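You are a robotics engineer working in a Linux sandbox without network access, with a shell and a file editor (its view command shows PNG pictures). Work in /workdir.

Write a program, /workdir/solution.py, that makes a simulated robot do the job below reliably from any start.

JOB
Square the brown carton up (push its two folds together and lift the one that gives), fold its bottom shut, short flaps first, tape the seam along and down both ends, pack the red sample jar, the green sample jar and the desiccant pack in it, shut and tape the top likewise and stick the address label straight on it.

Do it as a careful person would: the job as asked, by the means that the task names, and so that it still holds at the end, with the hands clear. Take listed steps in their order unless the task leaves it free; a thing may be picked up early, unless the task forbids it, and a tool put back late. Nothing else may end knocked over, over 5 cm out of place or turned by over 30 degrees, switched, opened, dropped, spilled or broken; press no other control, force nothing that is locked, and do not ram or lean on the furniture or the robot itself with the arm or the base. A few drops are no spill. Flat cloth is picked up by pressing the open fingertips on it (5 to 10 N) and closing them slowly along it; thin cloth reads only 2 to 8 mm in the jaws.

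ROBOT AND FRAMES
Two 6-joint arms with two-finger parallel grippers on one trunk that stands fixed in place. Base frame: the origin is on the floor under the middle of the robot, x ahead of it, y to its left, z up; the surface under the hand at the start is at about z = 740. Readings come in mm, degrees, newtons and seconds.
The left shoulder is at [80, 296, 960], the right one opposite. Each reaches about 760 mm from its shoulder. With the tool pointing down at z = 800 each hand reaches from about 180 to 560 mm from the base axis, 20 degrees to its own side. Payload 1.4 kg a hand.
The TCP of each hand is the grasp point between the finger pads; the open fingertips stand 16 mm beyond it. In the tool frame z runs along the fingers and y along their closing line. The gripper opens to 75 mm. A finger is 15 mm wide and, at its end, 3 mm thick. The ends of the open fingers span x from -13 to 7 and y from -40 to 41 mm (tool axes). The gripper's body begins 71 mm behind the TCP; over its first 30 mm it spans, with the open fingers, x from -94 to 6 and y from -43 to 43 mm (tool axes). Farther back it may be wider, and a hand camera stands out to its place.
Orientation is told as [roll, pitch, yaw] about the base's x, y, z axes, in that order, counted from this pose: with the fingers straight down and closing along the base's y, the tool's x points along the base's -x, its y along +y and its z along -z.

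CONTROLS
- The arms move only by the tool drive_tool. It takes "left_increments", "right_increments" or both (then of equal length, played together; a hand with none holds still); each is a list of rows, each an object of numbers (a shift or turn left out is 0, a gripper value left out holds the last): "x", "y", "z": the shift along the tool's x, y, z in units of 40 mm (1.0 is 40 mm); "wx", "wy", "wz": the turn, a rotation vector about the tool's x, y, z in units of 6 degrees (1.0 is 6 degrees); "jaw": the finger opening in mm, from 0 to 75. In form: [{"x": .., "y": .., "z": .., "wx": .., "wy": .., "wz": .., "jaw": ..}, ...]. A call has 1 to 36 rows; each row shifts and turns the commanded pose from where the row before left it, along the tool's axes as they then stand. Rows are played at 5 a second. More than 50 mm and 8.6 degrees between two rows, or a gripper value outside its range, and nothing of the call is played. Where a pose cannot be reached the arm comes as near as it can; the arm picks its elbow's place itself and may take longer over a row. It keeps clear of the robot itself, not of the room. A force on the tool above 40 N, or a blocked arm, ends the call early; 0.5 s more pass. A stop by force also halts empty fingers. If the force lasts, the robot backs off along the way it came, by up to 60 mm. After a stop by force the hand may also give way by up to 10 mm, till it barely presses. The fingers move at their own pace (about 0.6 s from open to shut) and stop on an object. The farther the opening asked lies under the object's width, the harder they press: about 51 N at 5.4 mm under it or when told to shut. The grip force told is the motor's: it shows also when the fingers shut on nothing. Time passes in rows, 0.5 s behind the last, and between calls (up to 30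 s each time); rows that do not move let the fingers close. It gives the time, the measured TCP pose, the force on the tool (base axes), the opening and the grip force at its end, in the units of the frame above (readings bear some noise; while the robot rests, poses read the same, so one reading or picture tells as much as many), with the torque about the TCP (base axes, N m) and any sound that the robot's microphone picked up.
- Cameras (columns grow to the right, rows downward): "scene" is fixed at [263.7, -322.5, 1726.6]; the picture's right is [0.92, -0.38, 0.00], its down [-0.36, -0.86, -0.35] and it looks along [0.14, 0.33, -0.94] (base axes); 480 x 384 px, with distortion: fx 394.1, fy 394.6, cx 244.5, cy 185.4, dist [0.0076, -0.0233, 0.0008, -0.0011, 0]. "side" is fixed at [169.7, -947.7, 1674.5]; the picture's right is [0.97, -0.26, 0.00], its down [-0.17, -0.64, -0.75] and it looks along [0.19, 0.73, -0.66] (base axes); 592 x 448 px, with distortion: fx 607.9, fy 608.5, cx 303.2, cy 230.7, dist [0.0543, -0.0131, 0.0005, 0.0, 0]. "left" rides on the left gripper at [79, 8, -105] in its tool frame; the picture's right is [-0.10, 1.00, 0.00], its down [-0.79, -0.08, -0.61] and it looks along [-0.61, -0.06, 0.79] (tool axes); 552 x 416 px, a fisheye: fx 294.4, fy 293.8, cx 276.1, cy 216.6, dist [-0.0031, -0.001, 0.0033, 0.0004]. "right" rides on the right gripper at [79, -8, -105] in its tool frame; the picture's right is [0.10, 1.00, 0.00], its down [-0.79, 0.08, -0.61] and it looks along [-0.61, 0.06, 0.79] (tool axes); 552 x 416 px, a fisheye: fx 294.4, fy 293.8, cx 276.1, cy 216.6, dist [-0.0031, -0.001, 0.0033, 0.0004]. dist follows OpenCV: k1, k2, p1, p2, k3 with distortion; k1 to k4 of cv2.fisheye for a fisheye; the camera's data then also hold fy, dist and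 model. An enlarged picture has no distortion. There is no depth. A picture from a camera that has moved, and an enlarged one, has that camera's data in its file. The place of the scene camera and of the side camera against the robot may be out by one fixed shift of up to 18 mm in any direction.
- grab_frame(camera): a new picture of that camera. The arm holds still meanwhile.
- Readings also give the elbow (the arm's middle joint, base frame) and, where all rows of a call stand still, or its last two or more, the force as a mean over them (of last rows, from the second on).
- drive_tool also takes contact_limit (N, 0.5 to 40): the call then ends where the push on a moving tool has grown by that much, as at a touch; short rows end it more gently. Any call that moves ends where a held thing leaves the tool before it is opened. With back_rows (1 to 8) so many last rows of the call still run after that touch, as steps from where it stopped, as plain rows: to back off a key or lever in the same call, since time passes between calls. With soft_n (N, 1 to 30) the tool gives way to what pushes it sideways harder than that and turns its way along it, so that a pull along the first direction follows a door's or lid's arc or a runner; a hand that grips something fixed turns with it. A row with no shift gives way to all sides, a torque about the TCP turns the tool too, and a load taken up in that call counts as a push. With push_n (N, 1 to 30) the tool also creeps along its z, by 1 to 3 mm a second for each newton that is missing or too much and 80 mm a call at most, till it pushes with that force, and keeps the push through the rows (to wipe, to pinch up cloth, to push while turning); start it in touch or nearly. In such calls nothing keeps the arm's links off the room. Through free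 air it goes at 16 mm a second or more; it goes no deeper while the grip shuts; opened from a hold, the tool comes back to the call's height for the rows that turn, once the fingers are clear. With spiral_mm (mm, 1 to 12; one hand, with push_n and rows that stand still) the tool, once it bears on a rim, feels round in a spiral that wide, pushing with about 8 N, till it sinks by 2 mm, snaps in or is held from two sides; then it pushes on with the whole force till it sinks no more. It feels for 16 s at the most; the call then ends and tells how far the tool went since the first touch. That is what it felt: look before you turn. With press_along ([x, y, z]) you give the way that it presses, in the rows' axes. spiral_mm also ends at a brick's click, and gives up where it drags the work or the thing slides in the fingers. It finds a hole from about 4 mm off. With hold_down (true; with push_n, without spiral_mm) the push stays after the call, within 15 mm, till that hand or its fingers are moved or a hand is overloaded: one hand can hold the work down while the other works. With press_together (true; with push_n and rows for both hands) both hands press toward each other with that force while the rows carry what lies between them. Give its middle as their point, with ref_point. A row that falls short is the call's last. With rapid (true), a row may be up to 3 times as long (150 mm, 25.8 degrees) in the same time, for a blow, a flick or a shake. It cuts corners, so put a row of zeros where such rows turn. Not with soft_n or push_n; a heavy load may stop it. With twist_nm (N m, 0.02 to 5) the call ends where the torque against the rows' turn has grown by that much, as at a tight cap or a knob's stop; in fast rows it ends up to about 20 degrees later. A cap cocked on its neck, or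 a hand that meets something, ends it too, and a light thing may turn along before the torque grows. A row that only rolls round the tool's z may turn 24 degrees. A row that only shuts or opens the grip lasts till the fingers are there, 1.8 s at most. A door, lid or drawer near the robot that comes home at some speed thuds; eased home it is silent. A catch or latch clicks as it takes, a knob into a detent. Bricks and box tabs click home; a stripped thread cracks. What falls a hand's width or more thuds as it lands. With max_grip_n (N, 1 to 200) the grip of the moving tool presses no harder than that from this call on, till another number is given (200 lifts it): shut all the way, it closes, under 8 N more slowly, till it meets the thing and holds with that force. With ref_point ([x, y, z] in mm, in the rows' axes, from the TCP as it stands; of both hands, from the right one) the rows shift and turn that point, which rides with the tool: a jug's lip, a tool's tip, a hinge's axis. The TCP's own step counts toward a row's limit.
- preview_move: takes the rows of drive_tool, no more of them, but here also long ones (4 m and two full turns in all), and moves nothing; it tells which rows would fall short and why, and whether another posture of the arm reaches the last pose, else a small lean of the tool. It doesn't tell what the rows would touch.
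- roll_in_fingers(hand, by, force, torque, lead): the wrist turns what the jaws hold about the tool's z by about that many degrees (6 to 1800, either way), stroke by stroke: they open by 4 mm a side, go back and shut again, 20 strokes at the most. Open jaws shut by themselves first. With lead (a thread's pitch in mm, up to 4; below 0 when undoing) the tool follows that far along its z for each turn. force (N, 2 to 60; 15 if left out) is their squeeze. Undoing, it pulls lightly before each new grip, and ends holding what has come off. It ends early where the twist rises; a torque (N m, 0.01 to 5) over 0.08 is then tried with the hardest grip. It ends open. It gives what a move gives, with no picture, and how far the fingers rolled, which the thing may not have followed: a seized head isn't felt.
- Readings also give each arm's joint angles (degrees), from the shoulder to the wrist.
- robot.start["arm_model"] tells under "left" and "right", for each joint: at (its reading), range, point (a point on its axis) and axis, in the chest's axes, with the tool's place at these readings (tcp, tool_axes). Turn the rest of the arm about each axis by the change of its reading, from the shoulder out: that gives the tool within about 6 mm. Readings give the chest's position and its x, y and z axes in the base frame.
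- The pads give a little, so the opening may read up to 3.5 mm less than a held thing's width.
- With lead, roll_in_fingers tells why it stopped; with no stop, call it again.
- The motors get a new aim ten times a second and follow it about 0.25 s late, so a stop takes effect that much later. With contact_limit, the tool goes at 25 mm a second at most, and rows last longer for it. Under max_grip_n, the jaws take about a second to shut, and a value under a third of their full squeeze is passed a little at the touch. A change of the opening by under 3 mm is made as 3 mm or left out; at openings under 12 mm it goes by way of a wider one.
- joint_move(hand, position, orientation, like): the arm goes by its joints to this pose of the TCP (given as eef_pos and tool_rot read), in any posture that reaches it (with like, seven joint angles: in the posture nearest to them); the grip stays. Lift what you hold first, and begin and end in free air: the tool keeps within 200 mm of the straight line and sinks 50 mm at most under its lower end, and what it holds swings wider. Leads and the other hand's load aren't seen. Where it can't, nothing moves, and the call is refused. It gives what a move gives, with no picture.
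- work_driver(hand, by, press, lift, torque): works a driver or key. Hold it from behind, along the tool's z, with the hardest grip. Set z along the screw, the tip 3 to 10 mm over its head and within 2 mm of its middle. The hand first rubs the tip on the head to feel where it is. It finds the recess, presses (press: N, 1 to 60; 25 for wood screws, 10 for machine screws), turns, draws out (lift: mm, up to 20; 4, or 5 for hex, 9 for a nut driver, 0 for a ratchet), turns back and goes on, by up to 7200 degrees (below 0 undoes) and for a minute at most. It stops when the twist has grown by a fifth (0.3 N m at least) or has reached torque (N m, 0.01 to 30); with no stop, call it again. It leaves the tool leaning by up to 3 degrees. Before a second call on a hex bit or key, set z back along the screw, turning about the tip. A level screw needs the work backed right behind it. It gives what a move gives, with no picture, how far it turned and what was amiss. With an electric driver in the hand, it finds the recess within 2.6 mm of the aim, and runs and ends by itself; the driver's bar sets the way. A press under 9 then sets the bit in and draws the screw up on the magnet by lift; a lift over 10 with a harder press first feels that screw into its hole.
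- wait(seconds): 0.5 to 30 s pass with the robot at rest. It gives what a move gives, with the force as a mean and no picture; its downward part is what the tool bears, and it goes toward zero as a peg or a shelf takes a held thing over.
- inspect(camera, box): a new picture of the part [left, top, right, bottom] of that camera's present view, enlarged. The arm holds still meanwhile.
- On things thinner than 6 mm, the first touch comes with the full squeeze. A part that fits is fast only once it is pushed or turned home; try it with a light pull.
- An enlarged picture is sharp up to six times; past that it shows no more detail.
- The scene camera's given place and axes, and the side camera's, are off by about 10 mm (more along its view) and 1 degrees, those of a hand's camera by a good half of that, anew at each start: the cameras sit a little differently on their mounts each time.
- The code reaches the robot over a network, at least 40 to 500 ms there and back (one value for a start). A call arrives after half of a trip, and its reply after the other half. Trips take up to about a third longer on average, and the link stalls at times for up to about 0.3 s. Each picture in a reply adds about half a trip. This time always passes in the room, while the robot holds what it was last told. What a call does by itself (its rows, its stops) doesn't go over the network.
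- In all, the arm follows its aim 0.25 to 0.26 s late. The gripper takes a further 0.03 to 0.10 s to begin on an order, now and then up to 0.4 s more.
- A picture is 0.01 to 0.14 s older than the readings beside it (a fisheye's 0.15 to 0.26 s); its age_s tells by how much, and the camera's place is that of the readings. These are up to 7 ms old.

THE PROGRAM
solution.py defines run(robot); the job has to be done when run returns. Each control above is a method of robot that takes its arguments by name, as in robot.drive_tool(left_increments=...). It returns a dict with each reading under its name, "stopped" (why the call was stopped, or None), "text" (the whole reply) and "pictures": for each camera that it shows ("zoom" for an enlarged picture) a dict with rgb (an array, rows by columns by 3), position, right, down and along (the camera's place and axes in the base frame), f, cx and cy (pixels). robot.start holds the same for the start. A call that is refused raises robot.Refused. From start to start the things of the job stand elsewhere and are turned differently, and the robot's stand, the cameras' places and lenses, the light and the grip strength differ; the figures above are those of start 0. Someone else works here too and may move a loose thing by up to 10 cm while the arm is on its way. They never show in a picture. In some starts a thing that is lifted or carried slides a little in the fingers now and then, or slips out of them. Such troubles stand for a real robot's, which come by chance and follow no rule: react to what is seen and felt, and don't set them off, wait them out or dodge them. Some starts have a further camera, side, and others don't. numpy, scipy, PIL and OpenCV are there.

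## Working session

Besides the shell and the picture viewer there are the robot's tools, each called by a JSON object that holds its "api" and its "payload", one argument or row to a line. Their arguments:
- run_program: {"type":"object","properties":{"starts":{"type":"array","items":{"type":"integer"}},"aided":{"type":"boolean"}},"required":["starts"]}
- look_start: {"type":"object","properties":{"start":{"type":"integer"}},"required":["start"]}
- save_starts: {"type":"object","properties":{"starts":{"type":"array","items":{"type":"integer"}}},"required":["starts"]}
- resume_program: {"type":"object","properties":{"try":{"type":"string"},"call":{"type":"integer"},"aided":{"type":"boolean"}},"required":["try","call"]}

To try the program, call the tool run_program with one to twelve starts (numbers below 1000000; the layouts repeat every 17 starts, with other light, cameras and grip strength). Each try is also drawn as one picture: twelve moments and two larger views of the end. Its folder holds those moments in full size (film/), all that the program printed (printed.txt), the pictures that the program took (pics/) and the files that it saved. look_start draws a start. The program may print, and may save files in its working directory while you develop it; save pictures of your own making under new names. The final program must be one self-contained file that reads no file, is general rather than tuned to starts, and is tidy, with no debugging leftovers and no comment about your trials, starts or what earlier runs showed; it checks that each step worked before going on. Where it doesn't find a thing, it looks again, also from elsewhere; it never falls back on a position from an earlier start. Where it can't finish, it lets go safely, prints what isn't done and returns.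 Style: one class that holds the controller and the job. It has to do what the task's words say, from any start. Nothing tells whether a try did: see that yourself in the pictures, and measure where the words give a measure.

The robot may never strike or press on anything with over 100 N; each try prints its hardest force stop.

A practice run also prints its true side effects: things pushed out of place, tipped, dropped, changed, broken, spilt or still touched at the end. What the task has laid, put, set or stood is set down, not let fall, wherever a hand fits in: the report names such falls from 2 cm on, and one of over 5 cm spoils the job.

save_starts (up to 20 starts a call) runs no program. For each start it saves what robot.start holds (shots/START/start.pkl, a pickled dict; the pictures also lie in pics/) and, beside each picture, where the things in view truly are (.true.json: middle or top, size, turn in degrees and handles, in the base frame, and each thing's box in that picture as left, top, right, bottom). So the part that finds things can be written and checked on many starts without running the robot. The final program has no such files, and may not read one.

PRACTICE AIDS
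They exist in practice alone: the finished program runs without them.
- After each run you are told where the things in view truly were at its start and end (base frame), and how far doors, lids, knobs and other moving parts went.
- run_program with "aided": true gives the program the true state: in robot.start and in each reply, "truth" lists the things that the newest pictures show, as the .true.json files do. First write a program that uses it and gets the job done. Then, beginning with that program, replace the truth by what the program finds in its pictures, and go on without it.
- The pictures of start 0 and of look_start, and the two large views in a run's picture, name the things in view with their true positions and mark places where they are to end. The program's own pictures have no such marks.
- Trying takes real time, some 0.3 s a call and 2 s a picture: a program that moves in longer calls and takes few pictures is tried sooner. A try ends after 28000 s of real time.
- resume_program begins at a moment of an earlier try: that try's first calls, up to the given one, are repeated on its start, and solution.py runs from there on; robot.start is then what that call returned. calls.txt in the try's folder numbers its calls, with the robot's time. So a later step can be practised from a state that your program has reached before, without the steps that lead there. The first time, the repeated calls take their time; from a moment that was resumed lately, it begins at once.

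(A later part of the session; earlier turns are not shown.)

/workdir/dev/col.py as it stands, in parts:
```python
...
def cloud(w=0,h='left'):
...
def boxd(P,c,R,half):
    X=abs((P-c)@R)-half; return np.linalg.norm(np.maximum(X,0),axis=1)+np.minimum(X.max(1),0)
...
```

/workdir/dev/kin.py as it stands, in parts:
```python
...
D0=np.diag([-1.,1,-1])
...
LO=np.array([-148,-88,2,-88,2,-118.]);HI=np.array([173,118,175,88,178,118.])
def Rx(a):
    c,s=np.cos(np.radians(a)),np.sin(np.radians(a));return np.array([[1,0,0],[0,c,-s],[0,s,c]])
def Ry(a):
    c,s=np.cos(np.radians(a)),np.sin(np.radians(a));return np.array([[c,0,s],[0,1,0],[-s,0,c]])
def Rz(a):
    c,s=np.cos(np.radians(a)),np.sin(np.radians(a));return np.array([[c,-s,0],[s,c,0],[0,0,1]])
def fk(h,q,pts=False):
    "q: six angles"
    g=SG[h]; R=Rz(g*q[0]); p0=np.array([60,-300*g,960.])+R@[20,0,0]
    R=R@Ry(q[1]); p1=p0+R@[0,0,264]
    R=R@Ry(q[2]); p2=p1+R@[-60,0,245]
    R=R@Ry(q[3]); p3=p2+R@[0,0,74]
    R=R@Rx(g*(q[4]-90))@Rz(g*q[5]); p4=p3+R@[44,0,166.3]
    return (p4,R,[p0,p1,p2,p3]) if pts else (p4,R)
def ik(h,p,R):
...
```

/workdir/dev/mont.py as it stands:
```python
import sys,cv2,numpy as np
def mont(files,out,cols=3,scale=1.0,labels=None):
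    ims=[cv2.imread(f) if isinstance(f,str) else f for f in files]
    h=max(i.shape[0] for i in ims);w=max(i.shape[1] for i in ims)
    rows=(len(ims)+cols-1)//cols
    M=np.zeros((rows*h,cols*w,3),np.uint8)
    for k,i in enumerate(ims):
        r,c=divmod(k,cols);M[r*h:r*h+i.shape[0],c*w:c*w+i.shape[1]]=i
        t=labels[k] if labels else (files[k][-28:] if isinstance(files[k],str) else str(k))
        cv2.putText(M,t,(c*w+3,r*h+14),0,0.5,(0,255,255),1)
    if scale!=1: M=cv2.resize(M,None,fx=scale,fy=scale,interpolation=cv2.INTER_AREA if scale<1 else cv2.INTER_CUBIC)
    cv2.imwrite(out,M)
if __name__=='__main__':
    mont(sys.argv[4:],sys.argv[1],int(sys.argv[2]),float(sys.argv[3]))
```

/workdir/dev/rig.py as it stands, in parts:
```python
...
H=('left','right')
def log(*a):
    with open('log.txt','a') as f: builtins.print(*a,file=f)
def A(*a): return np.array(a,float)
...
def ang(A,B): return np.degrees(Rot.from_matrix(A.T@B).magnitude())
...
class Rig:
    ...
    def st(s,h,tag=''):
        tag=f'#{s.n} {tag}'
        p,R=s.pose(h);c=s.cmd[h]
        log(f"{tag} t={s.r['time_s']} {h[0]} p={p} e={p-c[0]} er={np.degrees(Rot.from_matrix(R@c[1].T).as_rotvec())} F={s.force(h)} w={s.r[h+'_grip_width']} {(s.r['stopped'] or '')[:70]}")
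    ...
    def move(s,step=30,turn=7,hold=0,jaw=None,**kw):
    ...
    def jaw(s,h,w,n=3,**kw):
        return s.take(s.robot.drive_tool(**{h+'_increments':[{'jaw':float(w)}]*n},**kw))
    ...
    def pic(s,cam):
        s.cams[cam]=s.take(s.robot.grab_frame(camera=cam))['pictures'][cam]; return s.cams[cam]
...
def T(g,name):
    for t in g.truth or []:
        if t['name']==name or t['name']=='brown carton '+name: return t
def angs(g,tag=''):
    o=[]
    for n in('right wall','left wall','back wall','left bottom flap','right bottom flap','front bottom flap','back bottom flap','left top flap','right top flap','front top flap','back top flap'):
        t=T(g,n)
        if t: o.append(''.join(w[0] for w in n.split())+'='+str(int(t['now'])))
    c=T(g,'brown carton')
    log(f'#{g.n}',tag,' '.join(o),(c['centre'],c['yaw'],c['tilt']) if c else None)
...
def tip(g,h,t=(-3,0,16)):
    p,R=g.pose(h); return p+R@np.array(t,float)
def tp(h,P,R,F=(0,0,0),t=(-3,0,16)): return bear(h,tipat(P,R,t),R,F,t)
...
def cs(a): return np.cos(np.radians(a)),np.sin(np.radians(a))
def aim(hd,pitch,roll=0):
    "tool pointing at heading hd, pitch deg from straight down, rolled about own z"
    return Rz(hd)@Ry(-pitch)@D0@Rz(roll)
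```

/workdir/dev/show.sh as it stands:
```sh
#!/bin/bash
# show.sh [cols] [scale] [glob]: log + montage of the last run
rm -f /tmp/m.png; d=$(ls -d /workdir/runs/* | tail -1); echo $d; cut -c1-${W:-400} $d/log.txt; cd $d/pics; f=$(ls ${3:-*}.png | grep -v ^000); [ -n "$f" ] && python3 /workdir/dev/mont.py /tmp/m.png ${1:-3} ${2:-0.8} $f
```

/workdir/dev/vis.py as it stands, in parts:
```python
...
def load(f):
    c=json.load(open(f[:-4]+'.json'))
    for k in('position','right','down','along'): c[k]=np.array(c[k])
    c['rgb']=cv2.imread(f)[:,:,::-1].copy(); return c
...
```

{"api": "resume_program", "payload": {
  "try": "023_start0",
  "call": 44,
  "aided": true
}}

```text
start 0: the program ran to its end; ended at 82 s after 21 calls; force stops 0; side effects: parcel back is still touched; picture: runs/024_start0/film.png
truly, at the start (base frame, mm): brown carton middle [412.0, -70.0, 742.0], turned -90.0 degrees; red sample jar middle [300.0, 237.0, 760.0], turned 121.0 degrees; brown carton inside top [367.0, -70.0, 823.0], turned -90.0 degrees; green sample jar middle [424.0, 189.0, 760.0], turned -6.0 degrees; desiccant pack middle [430.0, 304.0, 752.0], turned -174.0 degrees; address label middle [527.0, 190.0, 815.0], turned -90.0 degrees; brown carton left bottom flap middle [325.0, -35.0, 748.0], turned to 0.0 degrees (shut 90.0, open 0.0); brown carton front bottom flap middle [321.0, -70.0, 742.0], turned to 0.0 degrees (shut 90.0, open 0.0); brown carton left wall middle [412.0, -35.0, 748.0], turned to 2.0 degrees (shut 90.0, open 0.0); brown carton back bottom flap middle [321.0, -230.0, 751.0], turned to 0.0 degrees (shut 90.0, open 0.0); brown carton right bottom flap middle [324.0, -265.0, 745.0], turned to -0.0 degrees (shut 90.0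, open 0.0); brown carton back wall middle [412.0, -230.0, 751.0], turned to 178.0 degrees (shut 90.0, open 0.0); brown carton left top flap middle [499.0, -35.0, 748.0], turned to 0.0 degrees (shut 90.0, open 0.0); brown carton front top flap middle [503.0, -70.0, 742.0], turned to 0.0 degrees (shut 90.0, open 0.0); brown carton right wall middle [412.0, -265.0, 745.0], turned to 2.0 degrees (shut 90.0, open 0.0); brown carton back top flap middle [503.0, -230.0, 751.0], turned to 0.0 degrees (shut 90.0, open 0.0)
truly, at the end (base frame, mm): brown carton middle [465.0, 18.0, 743.0], turned -101.0 degrees; red sample jar middle [300.0, 237.0, 760.0], turned 121.0 degrees; brown carton inside top [424.0, 26.0, 826.0], turned -101.0 degrees; green sample jar middle [424.0, 189.0, 760.0], turned -6.0 degrees; desiccant pack middle [430.0, 304.0, 752.0], turned -174.0 degrees; address label middle [527.0, 190.0, 815.0], turned -90.0 degrees; brown carton left bottom flap middle [391.0, 84.0, 796.0], turned to 7.2 degrees (shut 90.0, open 0.0); brown carton left wall middle [477.0, 71.0, 797.0], turned to 39.3 degrees (shut 90.0, open 0.0); brown carton right wall middle [434.0, -158.0, 795.0], turned to 39.3 degrees (shut 90.0, open 0.0); brown carton right bottom flap middle [349.0, -141.0, 798.0], turned to 1.3 degrees (shut 90.0, open 0.0); brown carton back wall middle [446.0, -104.0, 848.0], turned to 140.7 degrees (shut 90.0, open 0.0); brown carton back bottom flap middle [356.0, -88.0, 851.0], turned to 0.6 degrees (shut 90.0, open 0.0); brown carton front bottom flap middle [376.0, 35.0, 743.0], turned to -4.1 degrees (shut 90.0, open 0.0); brown carton right top flap middle [520.0, -173.0, 792.0], turned to 0.8 degrees (shut 90.0, open 0.0); brown carton left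 top flap middle [563.0, 55.0, 795.0], turned to -0.2 degrees (shut 90.0, open 0.0); brown carton back top flap middle [536.0, -121.0, 846.0], turned to 0.0 degrees (shut 90.0, open 0.0)
truly, parts that move: brown carton left bottom flap turns from 90 (shut) to 0 (open) degrees: 0 at the start, 0 to 41.3 on the way, 7.2 at the end; brown carton front bottom flap turns from 90 (shut) to 0 (open) degrees: 0 at the start, -4.1 to 0.1 on the way, -4.1 at the end; brown carton left wall turns from 90 (shut) to 0 (open) degrees: 2 at the start, 2 to 89.3 on the way, 39.3 at the end; brown carton back bottom flap turns from 90 (shut) to 0 (open) degrees: 0 at the start, 0 to 0.6 on the way, 0.6 at the end; brown carton right bottom flap turns from 90 (shut) to 0 (open) degrees: -0 at the start, -0 to 1.4 on the way, 1.3 at the end; brown carton back wall turns from 90 (shut) to 0 (open) degrees: 178 at the start, 90.8 to 178 on the way, 140.7 at the end; brown carton left top flap turns from 90 (shut) to 0 (open) degrees: 0 at the start, -0.2 to 0 on the way, -0.2 at the end; brown carton front top flap turns from 90 (shut) to 0 (open) degrees: 0 at the start, 0 to 1.2 on the way, 1.1 at the end
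```

```bash
cd /workdir; W=230 bash dev/show.sh 5 0.55
```

```text
/workdir/runs/024_start0
#47  t=53.3 l p=[313.1  51.3 775.2] e=[ -2.6  31.8 -21.9] er=[5.9 2.8 4.1] F=[-1.7  7.7  3.4] w=0.0 
#47  rw=88 lw=88 bw=91 lbf=19 rbf=0 fbf=0 bbf=0 ltf=0 rtf=0 ftf=1 btf=0 ([399.0, -68.0, 742.0], -95.0, 0)
#49  t=56.0 l p=[342.   41.6 778.6] e=[ -2.4  39.5 -13.4] er=[6.3 2.3 3.8] F=[-2.6 12.5  6. ] w=0.0 
#49  rw=89 lw=89 bw=90 lbf=41 rbf=0 fbf=0 bbf=0 ltf=0 rtf=0 ftf=1 btf=0 ([404.0, -73.0, 742.0], -97.0, 0)
#52  rw=75 lw=75 bw=104 lbf=19 rbf=0 fbf=-2 bbf=0 ltf=0 rtf=0 ftf=1 btf=0 ([397.0, -74.0, 743.0], -99.0, 1)
#57  t=69.7 l p=[393.8  27.4 855.8] e=[-1.   2.9 -0.6] er=[0.5 0.  0.2] F=[-1.5  1.8  0.7] w=0.0 
#57  t=69.7 r p=[ 354.8 -186.7  836.1] e=[ 0.7 -0.7 -0.9] er=[-0.4  0.  -0.5] F=[-0.4  0.1  0.9] w=74.7 
#57  rw=35 lw=35 bw=145 lbf=5 rbf=0 fbf=-3 bbf=0 ltf=0 rtf=0 btf=0 ([471.0, 11.0, 743.0], -99.0, 2)
#59  rw=59 lw=59 bw=121 lbf=9 rbf=1 fbf=-2 bbf=0 ltf=0 rtf=0 btf=0 ([465.0, 13.0, 743.0], -100.0, 1)
#61  t=76.3 l p=[405.1  36.8 942.9] e=[-0.8 -1.2  1. ] er=[ 0.2 -0.3  0.1] F=[-4.3  0.4 -0.5] w=0.0 
#61  t=76.3 r p=[ 391.  -173.9  934.3] e=[-2.7  0.5  0.6] er=[-0.4 -0.7 -0.1] F=[-3.8  1.1 -0.5] w=74.7 
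#61  rw=60 lw=60 bw=119 lbf=9 rbf=1 fbf=-2 bbf=0 ltf=0 rtf=0 btf=0 ([464.0, 16.0, 743.0], -101.0, 1)
#63  rw=59 lw=59 bw=120 lbf=9 rbf=1 fbf=-2 bbf=0 ltf=0 rtf=0 btf=0 ([465.0, 17.0, 743.0], -101.0, 1)
#65  rw=39 lw=39 bw=140 lbf=7 rbf=1 fbf=-4 bbf=0 ltf=0 rtf=0 btf=0 ([465.0, 18.0, 743.0], -101.0, 2)
{'brown carton': array([465.,  18., 743.]), 'back wall': array([ 446., -104.,  849.]), 'left wall': array([477.,  71., 798.]), 'right wall': array([ 434., -158.,  795.])}
```

View /tmp/m.png

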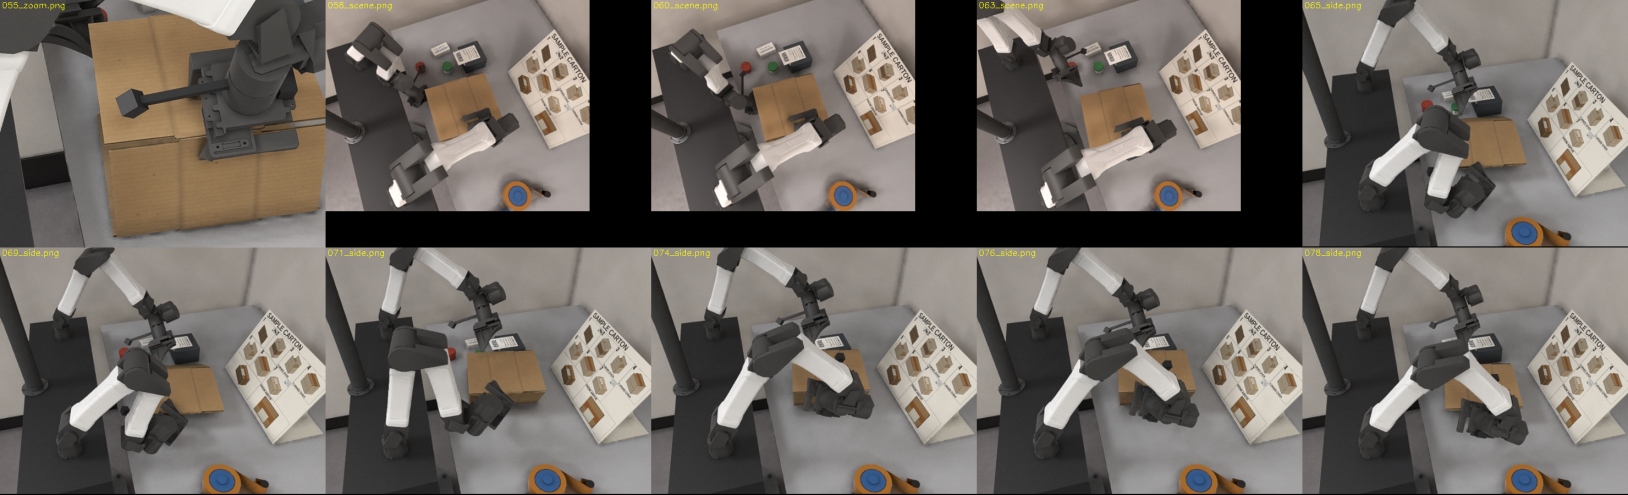

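```bash
cd /workdir
cat > dev/plan.py <<'E'
from rig import *
from col import cloud, boxd
from scipy.spatial import cKDTree
_C={}
def body(h,q,w):
    "points and radii of hand and forearm"
    w=int(round(w/15))*15
    if w not in _C: _C[w]=cloud(w)[::2]
    p,R,(p0,p1,p2,p3)=fk(h,q,True); C=p+_C[w]@R.T
    Q=np.array([p3+(p2-p3)*f for f in(0,.5,1)]+[p2+(p1-p2)*f for f in(.17,.33,.5,.67,.83,1)]+[p1+(p0-p1)*f for f in(.2,.4,.6,.8)])
    return C,Q
class Plan(Rig):
    def __init__(g,robot):
        super().__init__(robot); g.mem.update(obst={},jaw={'left':75,'right':75},load={'left':None,'right':None}); g.rng=np.random.default_rng(0)
    def resume(g,run,n):
        m=g.mem; super().resume(run,n); g.mem=m|g.mem
        if not 'obst' in g.mem or not g.mem['obst']: g.mem['jaw']={h:g.r[h+'_grip_width'] for h in H}
    def play(g,paths,jaw=None,**kw):
        for h in paths:
            j=jaw.get(h) if isinstance(jaw,dict) else jaw
            if j is not None: g.mem['jaw'][h]=j
        return super().play(paths,jaw,**kw)
    def shape(g,h,q):
        C,Q=body(h,q,g.mem['jaw'][h]); L=g.mem['load'][h]
        if L is not None: p,R=fk(h,q); C=np.r_[C,p+L@R.T]
        return C,Q
    def gaps(g,h,q,other):
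        C,Q=g.shape(h,q); P=np.r_[C,Q]; r=np.r_[np.zeros(len(C)),np.full(len(Q),42.)]
        o=[(P[:,2]-r).min()-740]+[(boxd(P,*b)-r).min() for b in g.mem['obst'].values()]
        o.append(min((other[0].query(P[::3])[0]-r[::3]).min(),(other[1].query(P[::3])[0]-r[::3]).min()-42)-10)
        o.append((np.hypot(P[:,0],P[:,1])-r).min()-60)
        return np.array(o)
    def route(g,h,goal,margin=28):
        o=H[h=='left']; other=[cKDTree(x) for x in g.shape(o,ik(o,*g.cmd[o])[0])]
        q0=ik(h,*g.cmd[h])[0]; q1,m=ik(h,*goal)
        if m<.5: log('UNREACHABLE',h,goal[0],q1); raise RuntimeError('unreachable')
        e0,e1=g.gaps(h,q0,other),g.gaps(h,q1,other); Wt=A(8,8,6,4,3,2)
        if e1.min()<0: log('goal in collision',h,dict(zip(['table',*g.mem['obst'],'arm','trunk'],e1.round())))
        def free(q):
            if (q<LO+2).any() or (q>HI-2).any() or q[2]<17: return np.abs(q-q0).max()<5 or np.abs(q-q1).max()<5
            need=np.minimum(margin,np.minimum(e0-3+.12*np.linalg.norm((q-q0)*Wt),e1-3+.12*np.linalg.norm((q-q1)*Wt)))
            return (g.gaps(h,q,other)>=need).all()
        def line(a,b):
            n=int(np.linalg.norm((b-a)*Wt)/22)+1
            return all(free(a+(b-a)*(i+1)/n) for i in g.rng.permutation(n))
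        if line(q0,q1): return [q0,q1]
        best=None
        for k in range(1500):
            s=g.rng.uniform(30,150+k/2); u=g.rng.random()
            V=[q0+(q1-q0)*f+g.rng.normal(size=6)*s/Wt/2 for f in([g.rng.random()] if u<.5 else [.1,.9])]
            Qs=[q0,*V,q1]; c=sum(np.linalg.norm((b-a)*Wt) for a,b in zip(Qs,Qs[1:]))
            if (best is None or c<best[0]) and all(free(v) for v in V) and all(line(a,b) for a,b in zip(Qs,Qs[1:])): best=(c,Qs)
            if best and k>150: return best[1]
        log('NO ROUTE',h,e0,e1); raise RuntimeError('no route')
    def goto(g,jaw=None,step=32,**tg):
        for h,goal in tg.items():
            j=jaw.get(h) if isinstance(jaw,dict) else jaw
            if j is not None: g.mem['jaw'][h]=max(j,g.mem['jaw'][h])
            Qs=g.route(h,goal); P=[]
            for a,b in zip(Qs,Qs[1:]):
                n=1
                while True:
                    S=[fk(h,a+(b-a)*i/n) for i in range(n+1)]
                    if all(np.linalg.norm(u[0]-v[0])<=step and ang(u[1],v[1])<=7.5 for u,v in zip(S,S[1:])): break
                    n+=1
                P+=S[1:]+S[-1:]
            r=g.play({h:P},j)
            if r['stopped']: raise RuntimeError('transit stopped')
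E
cat > dev/job.py <<'E'
from plan import *
I3=np.eye(3)
class Job(Plan):
    def world(g):
        O=g.mem['obst']
        for n,half in(('red sample jar',(25,25,20)),('green sample jar',(25,25,20)),('desiccant pack',(45,24,12))):
            t=T(g,n)
            if t: O[n]=(A(*t['centre']),Rz(t['yaw']),A(*half))
        t=T(g,'address label')
        if t and 'feeder' not in O: C=Rz(t['yaw']+90); O['feeder']=(A(*t['centre'][:2],777)+C@A(15,0,0),C,A(74,60,38))
        O.setdefault('gun',(A(460,-490,769),Rz(10),A(170,70,30)))
    def box(g):
        P={n:T(g,n) for n in('brown carton','back wall','left wall','right wall')}
        return {n:A(*t['centre']) for n,t in P.items() if t}
    def fit(g):
        "truth: centre, axes (x to the left wall, y to the back wall, z to the top)"
        P=g.box(); u=P['left wall']-P['right wall']; v=P['back wall']-P['brown carton']; c=(P['left wall']+P['right wall'])/2
        u/=np.linalg.norm(u); v-=u*(u@v); v/=np.linalg.norm(v); return c,np.c_[u,v,np.cross(u,v)]
    def lying(g):
        t=T(g,'brown carton'); return A(*t['centre'][:2],740),t['yaw']+90
    def lock(g,end=85):
        o,hd=g.lying(); C=Rz(hd); W=lambda a,b,z:o+C@A(a,b,z)
        def flap(f,r=62,off=4,F=0):
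            c,s=cs(f); return tp('left',W(-47-r*c-off*s,115-r*s+off*c,42),aim(hd-80+60*f/90,60,65+20*f/90),C@A(s,-c,0)*F)
        g.move(left=flap(0,off=20))
        for a,b in((0,20),(25,50),(55,end)):
            g.move(left=[flap(f,F=min(5.5,2+f/5)) for f in np.linspace(a,b,5)],step=8); g.pic('scene'); g.st('left'); log(C.T@(tip(g,'left')-W(-47,115,0))); angs(g)
        g.move(left=[flap(a) for a in(end-25,end-45)]+[flap(0,off=25)],step=20)
        g.move(left=(g.cmd['left'][0]+A(0,0,70),None),right=(g.cmd['right'][0]+A(0,-30,70),None),step=12); g.pic('scene'); angs(g)
    def quarter(g,c0,c1,hd,half,lift,F=10,d0=27,d1=114):
        "squeeze at c0, roll a quarter turn about y, set down at c1"
        C=Rz(hd); RL=C@Ry(-20)@Rx(-45)@D0; n=C[:,1]
        def pose(c,f,out,F):
            R=C@Ry(d0+(d1-d0)*f)@Rz(-38)@Rx(90)@D0
            return tp('left',c+n*(half+out),RL,-n*F),tp('right',c-n*(half+out),R,n*F,(2,0,16))
        def go(L,**k): g.move(left=[p[0] for p in L],right=[p[1] for p in L],**k)
        a=pose(c0,0,35,0); g.goto(left=a[0],right=a[1],jaw={'left':0,'right':75})
        go([pose(c0,0,-2,0)],step=6); go([pose(c0,0,0,F)],step=6); g.pic('side'); g.st('left'); g.st('right'); angs(g)
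        up=lambda f:A(*(c0+(c1-c0)*f)[:2],lift)
        go([pose(up(0),0,0,F)],step=15); g.pic('side'); angs(g)
        go([pose(up(f),f,0,F) for f in np.linspace(0,1,7)[1:]],step=15,turn=5); g.pic('side'); g.st('left'); g.st('right'); angs(g)
        go([pose(c1-A(0,0,4),1,0,F)],step=8); g.pic('side'); angs(g)
        go([pose(c1-A(0,0,4),1,0,0),pose(c1,1,35,0)],step=8); g.pic('side'); angs(g); log(g.box())
E
cat > solution.py <<'E'
import sys; sys.path.insert(0,'/workdir/dev')
from job import *
def run(robot):
    g=Job(robot); g.resume('023_start0',44); g.world()
    g.lock()
    o,hd=g.lying(); g.mem['obst']['box']=(o+A(0,0,84),Rz(hd),A(131,125,84))
    g.quarter(o+A(0,0,88),A(410,-60,871),hd,118.5,915)
E
time python3 dev/dry.py; tail -3 /tmp/dry/log.txt | cut -c1-200
```

```text
calls 24 margins {'left': np.float64(4.585984372951373), 'right': np.float64(12.91555893951164)}
#66  rw=88 lw=88 bw=91 lbf=0 rbf=0 fbf=0 bbf=0 ltf=0 rtf=0 ftf=1 btf=0 ([399.0, -68.0, 742.0], -95.0, 0)
#68  rw=88 lw=88 bw=91 lbf=0 rbf=0 fbf=0 bbf=0 ltf=0 rtf=0 ftf=1 btf=0 ([399.0, -68.0, 742.0], -95.0, 0)
{'brown carton': array([399., -68., 742.]), 'back wall': array([398., -72., 905.]), 'left wall': array([408.,  47., 824.]), 'right wall': array([ 389., -186.,  824.])}
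real	0m1.113s
user	0m1.030s
sys	0m0.111s
```

{"api": "resume_program", "payload": {
  "try": "023_start0",
  "call": 44,
  "aided": true
}}

```text
start 0: the program ran to its end; ended at 88 s after 23 calls; force stops 0; side effects: none; picture: runs/025_start0/film.png
truly, at the start (base frame, mm): brown carton middle [412.0, -70.0, 742.0], turned -90.0 degrees; red sample jar middle [300.0, 237.0, 760.0], turned 121.0 degrees; brown carton inside top [367.0, -70.0, 823.0], turned -90.0 degrees; green sample jar middle [424.0, 189.0, 760.0], turned -6.0 degrees; desiccant pack middle [430.0, 304.0, 752.0], turned -174.0 degrees; address label middle [527.0, 190.0, 815.0], turned -90.0 degrees; brown carton left bottom flap middle [325.0, -35.0, 748.0], turned to 0.0 degrees (shut 90.0, open 0.0); brown carton front bottom flap middle [321.0, -70.0, 742.0], turned to 0.0 degrees (shut 90.0, open 0.0); brown carton left wall middle [412.0, -35.0, 748.0], turned to 2.0 degrees (shut 90.0, open 0.0); brown carton back bottom flap middle [321.0, -230.0, 751.0], turned to 0.0 degrees (shut 90.0, open 0.0); brown carton right bottom flap middle [324.0, -265.0, 745.0], turned to -0.0 degrees (shut 90.0, open 0.0); brown carton back wall middle [412.0, -230.0, 751.0], turned to 178.0 degrees (shut 90.0, open 0.0); brown carton left top flap middle [499.0, -35.0, 748.0], turned to 0.0 degrees (shut 90.0, open 0.0); brown carton front top flap middle [503.0, -70.0, 742.0], turned to 0.0 degrees (shut 90.0, open 0.0); brown carton right wall middle [412.0, -265.0, 745.0], turned to 2.0 degrees (shut 90.0, open 0.0); brown carton back top flap middle [503.0, -230.0, 751.0], turned to 0.0 degrees (shut 90.0, open 0.0)
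truly, at the end (base frame, mm): brown carton middle [389.0, 6.0, 744.0], turned -86.0 degrees; red sample jar middle [300.0, 237.0, 760.0], turned 121.0 degrees; brown carton inside top [349.0, 3.0, 828.0], turned -86.0 degrees; green sample jar middle [424.0, 189.0, 760.0], turned -6.0 degrees; desiccant pack middle [430.0, 304.0, 752.0], turned -174.0 degrees; address label middle [527.0, 190.0, 815.0], turned -90.0 degrees; brown carton left wall middle [388.0, 90.0, 820.0], turned to 65.8 degrees (shut 90.0, open 0.0); brown carton left top flap middle [475.0, 95.0, 815.0], turned to 0.9 degrees (shut 90.0, open 0.0); brown carton right wall middle [403.0, -143.0, 819.0], turned to 65.8 degrees (shut 90.0, open 0.0); brown carton right bottom flap middle [316.0, -149.0, 823.0], turned to 0.2 degrees (shut 90.0, open 0.0); brown carton left bottom flap middle [304.0, 71.0, 819.0], turned to 20.9 degrees (shut 90.0, open 0.0); brown carton right top flap middle [490.0, -137.0, 814.0], turned to -0.0 degrees (shut 90.0, open 0.0); brown carton back wall middle [402.0, -59.0, 894.0], turned to 114.2 degrees (shut 90.0, open 0.0); brown carton back top flap middle [493.0, -53.0, 889.0], turned to 0.2 degrees (shut 90.0, open 0.0); brown carton back bottom flap middle [311.0, -65.0, 899.0], turned to 0.1 degrees (shut 90.0, open 0.0); brown carton front top flap middle [480.0, 12.0, 742.0], turned to 3.1 degrees (shut 90.0, open 0.0)
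truly, parts that move: brown carton left bottom flap turns from 90 (shut) to 0 (open) degrees: 0 at the start, 0 to 76.6 on the way, 20.9 at the end; brown carton front bottom flap turns from 90 (shut) to 0 (open) degrees: 0 at the start, -11.7 to 0.1 on the way, -3 at the end; brown carton left wall turns from 90 (shut) to 0 (open) degrees: 2 at the start, 2 to 88.6 on the way, 65.8 at the end; brown carton back bottom flap turns from 90 (shut) to 0 (open) degrees: 0 at the start, 0 to 0.1 on the way, 0.1 at the end; brown carton right bottom flap turns from 90 (shut) to 0 (open) degrees: -0 at the start, -0 to 0.2 on the way, 0.2 at the end; brown carton back wall turns from 90 (shut) to 0 (open) degrees: 178 at the start, 91.4 to 178 on the way, 114.2 at the end; brown carton left top flap turns from 90 (shut) to 0 (open) degrees: 0 at the start, 0 to 0.9 on the way, 0.9 at the end; brown carton front top flap turns from 90 (shut) to 0 (open) degrees: 0 at the start, 0 to 3.1 on the way, 3.1 at the end
```

```bash
cd /workdir; W=200 bash dev/show.sh 4 0.6
```

```text
/workdir/runs/025_start0
#47  t=53.1 l p=[302.5  50.5 794.5] e=[ -2.9  16.4 -16.5] er=[3.3 3.1 2.4] F=[0.3 3.6 3. ] w=0.0 
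[-56.3 -19.8  47.7]
#47  rw=88 lw=88 bw=91 lbf=19 rbf=0 fbf=0 bbf=0 ltf=0 rtf=0 ftf=1 btf=0 ([399.0, -68.0, 742.0], -95.0, 0)
#49  t=55.1 l p=[312.6  19.8 799.1] e=[ -7.8  14.4 -15.4] er=[3.4 2.6 0.4] F=[-2.5  5.6 -3.1] w=0.0 
[-38.9 -47.6  52.2]
#49  rw=88 lw=88 bw=91 lbf=50 rbf=0 fbf=0 bbf=0 ltf=0 rtf=0 ftf=1 btf=0 ([399.0, -68.0, 742.0], -95.0, 0)
#51  t=57.0 l p=[339.8   6.3 794.7] e=[ -9.6   8.7 -10.1] er=[ 2.5  1.7 -0.5] F=[-4.9  3.6  3.7] w=0.0 
[ -6.4 -54.1  47.2]
#51  rw=88 lw=88 bw=91 lbf=76 rbf=0 fbf=0 bbf=0 ltf=0 rtf=0 ftf=1 btf=0 ([402.0, -69.0, 742.0], -96.0, 0)
#54  rw=81 lw=81 bw=98 lbf=37 rbf=0 fbf=-3 bbf=0 ltf=0 rtf=0 ftf=1 btf=0 ([388.0, -87.0, 743.0], -97.0, 2)
#59  t=76.1 l p=[390.   38.6 841.5] e=[  5.7  26.4 -16.7] er=[5.5 1.2 4. ] F=[-1.6  9.7  0.2] w=0.0 
#59  t=76.1 r p=[ 364.2 -216.3  832.2] e=[ 15.5 -16.4  -4.5] er=[-2.2  0.1 -5.9] F=[-0.4 -8.1  2. ] w=74.7 
#59  rw=71 lw=71 bw=108 lbf=38 rbf=0 fbf=-11 bbf=0 ltf=0 rtf=0 ftf=1 ([394.0, -87.0, 784.0], -88.0, 19)
#61  rw=60 lw=60 bw=119 lbf=17 rbf=0 fbf=-6 bbf=0 ltf=0 rtf=0 btf=0 ([390.0, -74.0, 794.0], -86.0, 26)
#63  t=82.7 l p=[402.5  38.6 943.2] e=[-0.7 -0.2  0.8] er=[-0.1 -0.3  0.1] F=[-3.1 -0.5 -0.5] w=0.0 
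#63  t=82.7 r p=[ 395.8 -174.5  934.7] e=[-2.  -0.3  1.2] er=[ 0.1 -0.6 -0.1] F=[-3.3  0.4  0.1] w=74.7 
#63  rw=73 lw=73 bw=106 lbf=19 rbf=0 fbf=-3 bbf=0 ltf=0 rtf=0 ftf=1 btf=0 ([388.0, 2.0, 743.0], -85.0, 2)
#65  rw=75 lw=75 bw=104 lbf=20 rbf=0 fbf=-3 bbf=0 ltf=0 rtf=0 ftf=1 btf=0 ([388.0, 2.0, 743.0], -85.0, 1)
#67  rw=65 lw=65 bw=114 lbf=20 rbf=0 bbf=0 ltf=0 rtf=0 ftf=3 btf=0 ([389.0, 6.0, 744.0], -86.0, 3)
{'brown carton': array([389.,   6., 744.]), 'back wall': array([402., -59., 894.]), 'left wall': array([388.,  90., 820.]), 'right wall': array([ 403., -143.,  819.])}
```

```bash
cd /workdir; d=runs/025_start0; ls $d/pics $d/film | tr '\n' ' '; python3 dev/mont.py /tmp/m.png 3 0.9 $d/pics/06[4-9]*.png $d/pics/07[0-5]*.png
```

```text
runs/025_start0/film: 00_49s.png 01_53s.png 02_53s.png 03_55s.png 04_57s.png 05_62s.png 06_62s.png 07_72s.png 08_78s.png 09_85s.png 10_85s.png 11_88s.png  runs/025_start0/pics: 056_zoom.json 056_zoom.png 059_scene.json 059_scene.png 061_scene.json 061_scene.png 063_scene.json 063_scene.png 066_scene.json 066_scene.png 072_side.json 072_side.png 075_side.json 075_side.png 077_side.json 077_side.png 080_side.json 080_side.png 082_side.json 082_side.png 
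```

View /tmp/m.png

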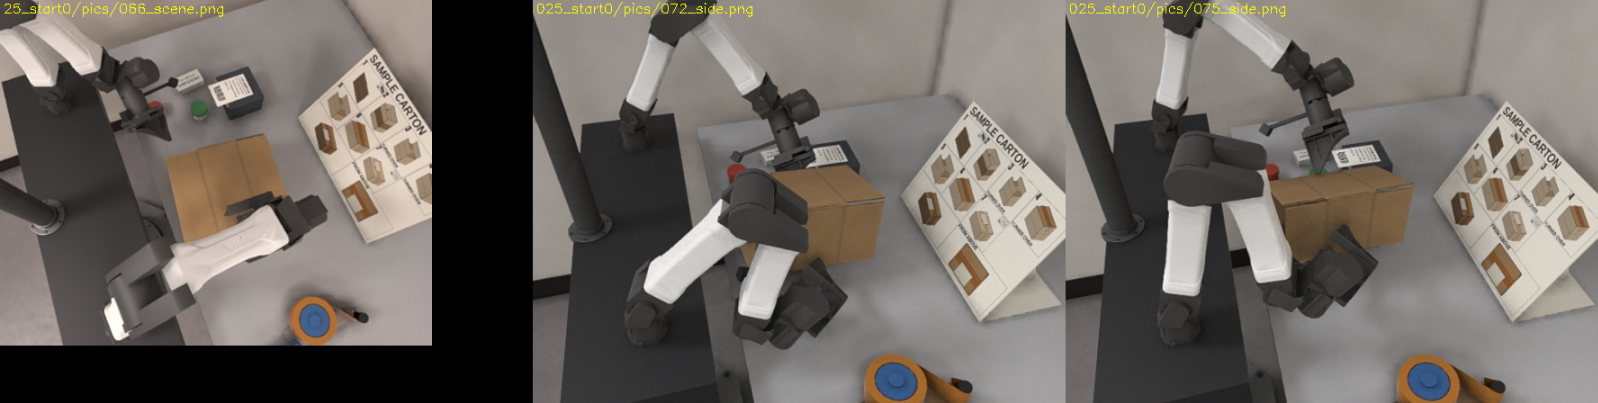

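```bash
cd /workdir; d=runs/025_start0; cat $d/calls.txt | tail -24 | cut -c1-90; python3 dev/mont.py /tmp/m.png 2 1.2 $d/film/07* $d/film/08*; python3 - <<'E'
import pickle,sys; sys.path.insert(0,'dev')
from rig import *
for n in (55,56,57,58,59):
    d=pickle.load(open(f'runs/025_start0/st{n}.pkl','rb'))
    print(n,[ (np.array(d[h+'_eef_pos']),np.array(d[h+'_eef_pos'])-d['cmd'][h][0],d[h+'_ft_force'],d[h+'_torque']) for h in H])
E
```

```text
44 48.9 s inspect
45 50.0 s drive_tool
46 53.1 s drive_tool
47 53.2 s grab_frame
48 55.1 s drive_tool
49 55.2 s grab_frame
50 57.0 s drive_tool
51 57.1 s grab_frame
52 59.6 s drive_tool
53 61.7 s drive_tool
54 61.8 s grab_frame
55 66.4 s drive_tool
56 72.0 s drive_tool
57 74.0 s drive_tool
58 76.1 s drive_tool
59 76.2 s grab_frame
60 78.2 s drive_tool
61 78.3 s grab_frame
62 82.7 s drive_tool
63 82.8 s grab_frame
64 84.9 s drive_tool
65 85.1 s grab_frame
66 87.8 s drive_tool
67 88.0 s grab_frame
55 [(array([399.9,  76. , 839.5]), array([-1.5, -1.4,  1.9]), [-2.9, 0.5, -0.2], [-0.02, -0.08, -0.03]), (array([ 358. , -214.1,  927.9]), array([-2.2,  3.2, -3.9]), [-0.1, 0.0, -1.0], [0.08, -0.03, -0.03])]
56 [(array([400.2,  76.1, 839.5]), array([-1.2, -1.3,  1.9]), [-1.8, 1.0, 0.9], [0.01, -0.01, -0.11]), (array([ 362.2, -251.5,  832.2]), array([1.9, 0.7, 0.4]), [1.2, -0.1, 1.7], [-0.03, 0.02, -0.01])]
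57 [(array([395.9,  50.6, 836.2]), array([-1. ,  9.9, -1.4]), [-2.4, 3.5, 1.2], [-0.02, 0.02, -0.06]), (array([ 369.5, -220.9,  832.2]), array([ 4.7, -5.4,  0.4]), [0.6, -4.0, -0.1], [0.12, 0.02, 0.01])]
58 [(array([390. ,  38.6, 841.5]), array([  5.7,  26.4, -16.7]), [-1.6, 9.7, 0.2], [0.19, 0.03, 0.08]), (array([ 364.2, -216.3,  832.2]), array([ 15.5, -16.4,  -4.5]), [-0.4, -8.1, 2.0], [0.15, 0.01, -0.23])]
59 [(array([390. ,  38.6, 841.5]), array([  5.7,  26.4, -16.7]), [-1.6, 9.7, 0.2], [0.19, 0.03, 0.08]), (array([ 364.2, -216.3,  832.2]), array([ 15.5, -16.4,  -4.5]), [-0.4, -8.1, 2.0], [0.15, 0.01, -0.23])]
```

View /tmp/m.png

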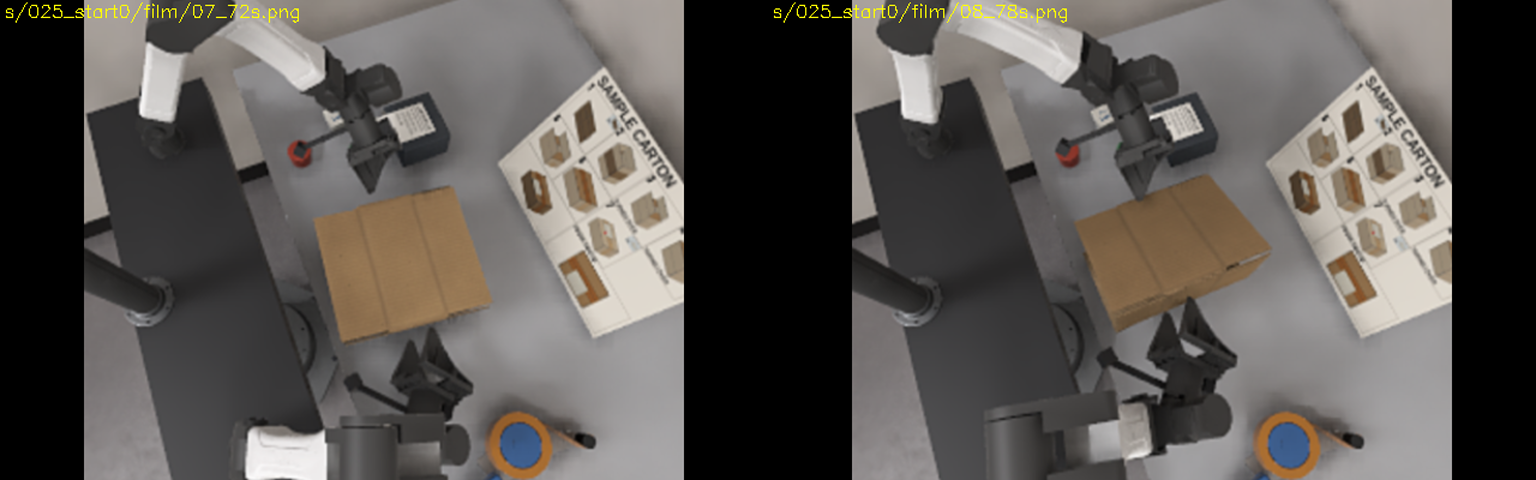

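```bash
cd /workdir
cat > /tmp/a.py <<'E'
import sys,json,itertools; sys.path.insert(0,'/workdir/dev')
from col import *
for c0,c1 in((A(390,-90),A(410,-130)),(A(480,-150),A(460,-130)),(A(430,-170),A(430,-130))):
 for hd,pi in itertools.product((-20,-35,-45),(75,85)):
  for psi in(45,90):
    out=[]
    for f in np.linspace(0,1,7):
        B=Rz(psi*f)@Ry(90*f); c,s=cs(90*f); P=A(*(c0+(c1-c0)*f),740+84*c+131*s+(15 if f else 0))
        R=B@aim(hd,pi,90); p=P+B@A(-108,10,82); out.append(round(ik('left',p,R)[1]))
    print(c0,hd,pi,psi,out)
print('turn')
for c in(A(400,-130),A(460,-130)):
  for pi in(15,25,35,45):
    print(c,pi,[round(ik('right',A(*c,980)+Rz(a)@A(0,82,0),aim(a,pi))[1]) for a in(-15,0,30,60,90,105)],[round(ik('right',A(*c,900)+Rz(a)@A(0,82,0),aim(a,pi))[1]) for a in(-15,0,30,60,90,105)])
E
python3 /tmp/a.py
```

```text
[390. -90.] -20 75 45 [30, 38, 37, -12, -48, -58, -43]
[390. -90.] -20 75 90 [30, 33, -6, -62, -73, -38, 25]
[390. -90.] -20 85 45 [20, 30, 40, 4, -37, -51, -39]
[390. -90.] -20 85 90 [20, 24, 3, -62, -81, -55, 9]
[390. -90.] -35 75 45 [33, 51, 59, 39, 8, -1, 17]
[390. -90.] -35 75 90 [33, 43, 45, -2, -16, 14, 46]
[390. -90.] -35 85 45 [8, 44, 50, 50, 23, 10, 23]
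[390. -90.] -35 85 90 [8, 36, 38, 3, -22, -3, 33]
[390. -90.] -45 75 45 [26, 51, 68, 55, 43, 39, 53]
[390. -90.] -45 75 90 [26, 53, 54, 40, 24, 41, 59]
[390. -90.] -45 85 45 [3, 45, 60, 67, 53, 48, 55]
[390. -90.] -45 85 90 [3, 46, 44, 47, 21, 33, 47]
[ 480. -150.] -20 75 45 [39, 43, -4, -62, -94, -99, -80]
[ 480. -150.] -20 75 90 [39, 38, -59, -112, -117, -76, 7]
[ 480. -150.] -20 85 45 [30, 37, 19, -43, -80, -90, -74]
[ 480. -150.] -20 85 90 [30, 30, -46, -109, -124, -92, -18]
[ 480. -150.] -35 75 45 [38, 55, 50, -7, -38, -42, -20]
[ 480. -150.] -35 75 90 [38, 50, 4, -50, -59, -22, 43]
[ 480. -150.] -35 85 45 [21, 50, 56, 16, -20, -29, -12]
[ 480. -150.] -35 85 90 [21, 44, 23, -42, -62, -37, 28]
[ 480. -150.] -45 75 45 [33, 49, 64, 28, -1, -2, 22]
[ 480. -150.] -45 75 90 [33, 54, 42, -9, -17, 17, 58]
[ 480. -150.] -45 85 45 [17, 46, 62, 52, 19, 12, 30]
[ 480. -150.] -45 85 90 [17, 49, 50, 2, -18, 3, 46]
[ 430. -170.] -20 75 45 [33, 39, -3, -53, -79, -80, -58]
[ 430. -170.] -20 75 90 [33, 31, -59, -105, -104, -59, 22]
[ 430. -170.] -20 85 45 [30, 32, 18, -37, -67, -72, -53]
[ 430. -170.] -20 85 90 [30, 26, -50, -104, -112, -76, -1]
[ 430. -170.] -35 75 45 [40, 52, 54, 3, -23, -22, 3]
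[ 430. -170.] -35 75 90 [40, 45, 5, -43, -47, -6, 45]
[ 430. -170.] -35 85 45 [22, 46, 52, 24, -7, -12, 9]
[ 430. -170.] -35 85 90 [22, 38, 22, -38, -52, -23, 32]
[ 430. -170.] -45 75 45 [36, 53, 67, 39, 15, 17, 44]
[ 430. -170.] -45 75 90 [36, 54, 45, -1, -5, 32, 59]
[ 430. -170.] -45 85 45 [17, 48, 61, 62, 33, 30, 51]
[ 430. -170.] -45 85 90 [17, 49, 46, 8, -9, 16, 47]
turn
[ 400. -130.] 15 [9, 15, 23, 25, 20, 15] [28, 33, 41, 42, 38, 33]
[ 400. -130.] 25 [21, 28, 37, 36, 25, 16] [39, 46, 55, 55, 43, 34]
[ 400. -130.] 35 [31, 41, 51, 48, 30, 16] [49, 58, 55, 47, 48, 32]
[ 400. -130.] 45 [42, 54, 57, 51, 34, 14] [51, 58, 44, 37, 46, 25]
[ 460. -130.] 15 [-11, 3, 17, 21, 16, 11] [19, 26, 35, 38, 34, 29]
[ 460. -130.] 25 [13, 23, 34, 33, 21, 12] [33, 41, 52, 51, 39, 30]
[ 460. -130.] 35 [28, 39, 50, 46, 26, 11] [46, 57, 67, 60, 44, 28]
[ 460. -130.] 45 [43, 55, 66, 60, 31, 9] [53, 62, 54, 49, 45, 22]
```

```bash
cd /workdir; cat >> dev/job.py <<'E'
    def stand(g,c1):
        o,hd=g.lying(); rw=T(g,'right wall')['now']; C=Rz(hd); c,s=cs(rw)
        c0=o+C@A(0,-80*c,3.4+80*s); G=A(-108,31-80*c,80*s+1.7); RG=aim(-45,80,90); back=-RG[:,2]
        g.mem['obst']['box']=(c0,C,A(131,119+80*c,84))
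        g.goto(left=(c0+C@(G+back*75),C@RG),jaw=55)
        g.move(left=(c0+C@G,C@RG),step=15); g.pic('left'); g.jaw('left',0,2); g.mem['jaw']['left']=0; g.st('left'); g.pic('side'); angs(g)
        def pose(f,up):
            B=Rz(hd+(90-hd)*f**1.5)@Ry(90*f); c,s=cs(90*f)
            P=A(*(c0+(c1-c0)*f)[:2],740+84*c+131*s+up)+A(-25,45,0)*np.sin(np.pi*f)
            return P+B@G,B@RG
        g.move(left=[pose(f,18) for f in np.linspace(0.05,.5,6)],step=15,turn=5); g.pic('side'); angs(g)
        g.move(left=[pose(f,18) for f in np.linspace(.6,1,5)],step=15,turn=5); g.pic('side'); g.st('left'); angs(g)
        g.move(left=pose(1,-3),step=6); g.st('left'); g.jaw('left',45,2); g.mem['jaw']['left']=45
        p,R=g.cmd['left']; g.move(left=(p+A(-20,0,60),R),step=15); g.pic('side'); angs(g); log(g.fit())
E
cat > solution.py <<'E'
import sys; sys.path.insert(0,'/workdir/dev')
from job import *
def run(robot):
    g=Job(robot); g.resume('025_start0',54); g.world()
    g.stand(A(420,-120,871))
E
python3 dev/dry.py; head -3 /tmp/dry/log.txt | cut -c1-200
```

```text
calls 14 margins {'left': np.float64(2.6753732958587904), 'right': 99}
#59  t=61.7 l p=[281.8 -65.7 903.5] e=[0. 0. 0.] er=[0. 0. 0.] F=[ 0.   0.3 -3.2] w=0.0 
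#60  rw=81 lw=81 bw=98 lbf=37 rbf=0 fbf=-3 bbf=0 ltf=0 rtf=0 ftf=1 btf=0 ([388.0, -87.0, 743.0], -97.0, 2)
#62  rw=81 lw=81 bw=98 lbf=37 rbf=0 fbf=-3 bbf=0 ltf=0 rtf=0 ftf=1 btf=0 ([388.0, -87.0, 743.0], -97.0, 2)
```

```bash
cd /workdir; python3 - <<'E'
s=open('dev/job.py').read()
s=s.replace("        g.goto(left=(c0+C@(G+back*75),C@RG),jaw=55)","        g.goto(right=(A(330,-420,930),aim(0,15)),left=(c0+C@(G+back*60),C@RG),jaw=55)")
open('dev/job.py','w').write(s)
E
python3 dev/dry.py; cat > dev/go.sh <<'E'
#!/bin/bash
# last run's log and montage
cd /workdir; W=${W:-200} bash dev/show.sh "$@"
E
```

```text
calls 14 margins {'left': np.float64(3.4336360606717307), 'right': np.float64(26.863615511408995)}
```

{"api": "resume_program", "payload": {
  "try": "025_start0",
  "call": 54,
  "aided": true
}}

```text
start 0: the program ran to its end; ended at 87 s after 14 calls; force stops 0; side effects: none; picture: runs/026_start0/film.png
truly, at the start (base frame, mm): brown carton middle [412.0, -70.0, 742.0], turned -90.0 degrees; red sample jar middle [300.0, 237.0, 760.0], turned 121.0 degrees; brown carton inside top [367.0, -70.0, 823.0], turned -90.0 degrees; green sample jar middle [424.0, 189.0, 760.0], turned -6.0 degrees; desiccant pack middle [430.0, 304.0, 752.0], turned -174.0 degrees; address label middle [527.0, 190.0, 815.0], turned -90.0 degrees; brown carton left bottom flap middle [325.0, -35.0, 748.0], turned to 0.0 degrees (shut 90.0, open 0.0); brown carton front bottom flap middle [321.0, -70.0, 742.0], turned to 0.0 degrees (shut 90.0, open 0.0); brown carton left wall middle [412.0, -35.0, 748.0], turned to 2.0 degrees (shut 90.0, open 0.0); brown carton back bottom flap middle [321.0, -230.0, 751.0], turned to 0.0 degrees (shut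 90.0, open 0.0); brown carton right bottom flap middle [324.0, -265.0, 745.0], turned to -0.0 degrees (shut 90.0, open 0.0); brown carton back wall middle [412.0, -230.0, 751.0], turned to 178.0 degrees (shut 90.0, open 0.0); brown carton left top flap middle [499.0, -35.0, 748.0], turned to 0.0 degrees (shut 90.0, open 0.0); brown carton front top flap middle [503.0, -70.0, 742.0], turned to 0.0 degrees (shut 90.0, open 0.0); brown carton right wall middle [412.0, -265.0, 745.0], turned to 2.0 degrees (shut 90.0, open 0.0); brown carton back top flap middle [503.0, -230.0, 751.0], turned to 0.0 degrees (shut 90.0, open 0.0)
truly, at the end (base frame, mm): brown carton middle [393.0, -141.0, 743.0], turned -92.0 degrees; red sample jar middle [300.0, 237.0, 760.0], turned 121.0 degrees; green sample jar middle [424.0, 189.0, 760.0], turned -6.0 degrees; desiccant pack middle [430.0, 304.0, 752.0], turned -174.0 degrees; address label middle [527.0, 190.0, 815.0], turned -90.0 degrees; brown carton back wall middle [397.0, -165.0, 905.0], turned to 99.0 degrees (shut 90.0, open 0.0); brown carton right bottom flap middle [303.0, -266.0, 826.0], turned to -0.0 degrees (shut 90.0, open 0.0); brown carton right wall middle [390.0, -270.0, 824.0], turned to 81.0 degrees (shut 90.0, open 0.0); brown carton back bottom flap middle [306.0, -162.0, 907.0], turned to 1.5 degrees (shut 90.0, open 0.0); brown carton left wall middle [400.0, -36.0, 825.0], turned to 81.0 degrees (shut 90.0, open 0.0); brown carton back top flap middle [488.0, -169.0, 902.0], turned to 0.0 degrees (shut 90.0, open 0.0); brown carton left bottom flap middle [320.0, -57.0, 823.0], turned to 36.8 degrees (shut 90.0, open 0.0); blue tape gun middle [436.0, -486.0, 769.0], turned 10.0 degrees; brown carton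 right top flap middle [478.0, -273.0, 821.0], turned to -0.0 degrees (shut 90.0, open 0.0); brown carton left top flap middle [487.0, -40.0, 822.0], turned to 0.0 degrees (shut 90.0, open 0.0); brown carton front bottom flap middle [302.0, -137.0, 743.0], turned to -4.0 degrees (shut 90.0, open 0.0)
truly, parts that move: brown carton left bottom flap turns from 90 (shut) to 0 (open) degrees: 0 at the start, 0 to 76.6 on the way, 36.8 at the end; brown carton front bottom flap turns from 90 (shut) to 0 (open) degrees: 0 at the start, -6.6 to 0.1 on the way, -4 at the end; brown carton left wall turns from 90 (shut) to 0 (open) degrees: 2 at the start, 2 to 88.6 on the way, 81 at the end; brown carton back bottom flap turns from 90 (shut) to 0 (open) degrees: 0 at the start, 0 to 10.9 on the way, 1.5 at the end; brown carton right bottom flap turns from 90 (shut) to 0 (open) degrees: -0 at the start, -0 to -0 on the way, -0 at the end; brown carton back wall turns from 90 (shut) to 0 (open) degrees: 178 at the start, 91.4 to 178 on the way, 99 at the end; brown carton left top flap turns from 90 (shut) to 0 (open) degrees: 0 at the start, 0 to 0 on the way, 0 at the end; brown carton front top flap turns from 90 (shut) to 0 (open) degrees: 0 at the start, 0 to 1.5 on the way, 1.5 at the end
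```

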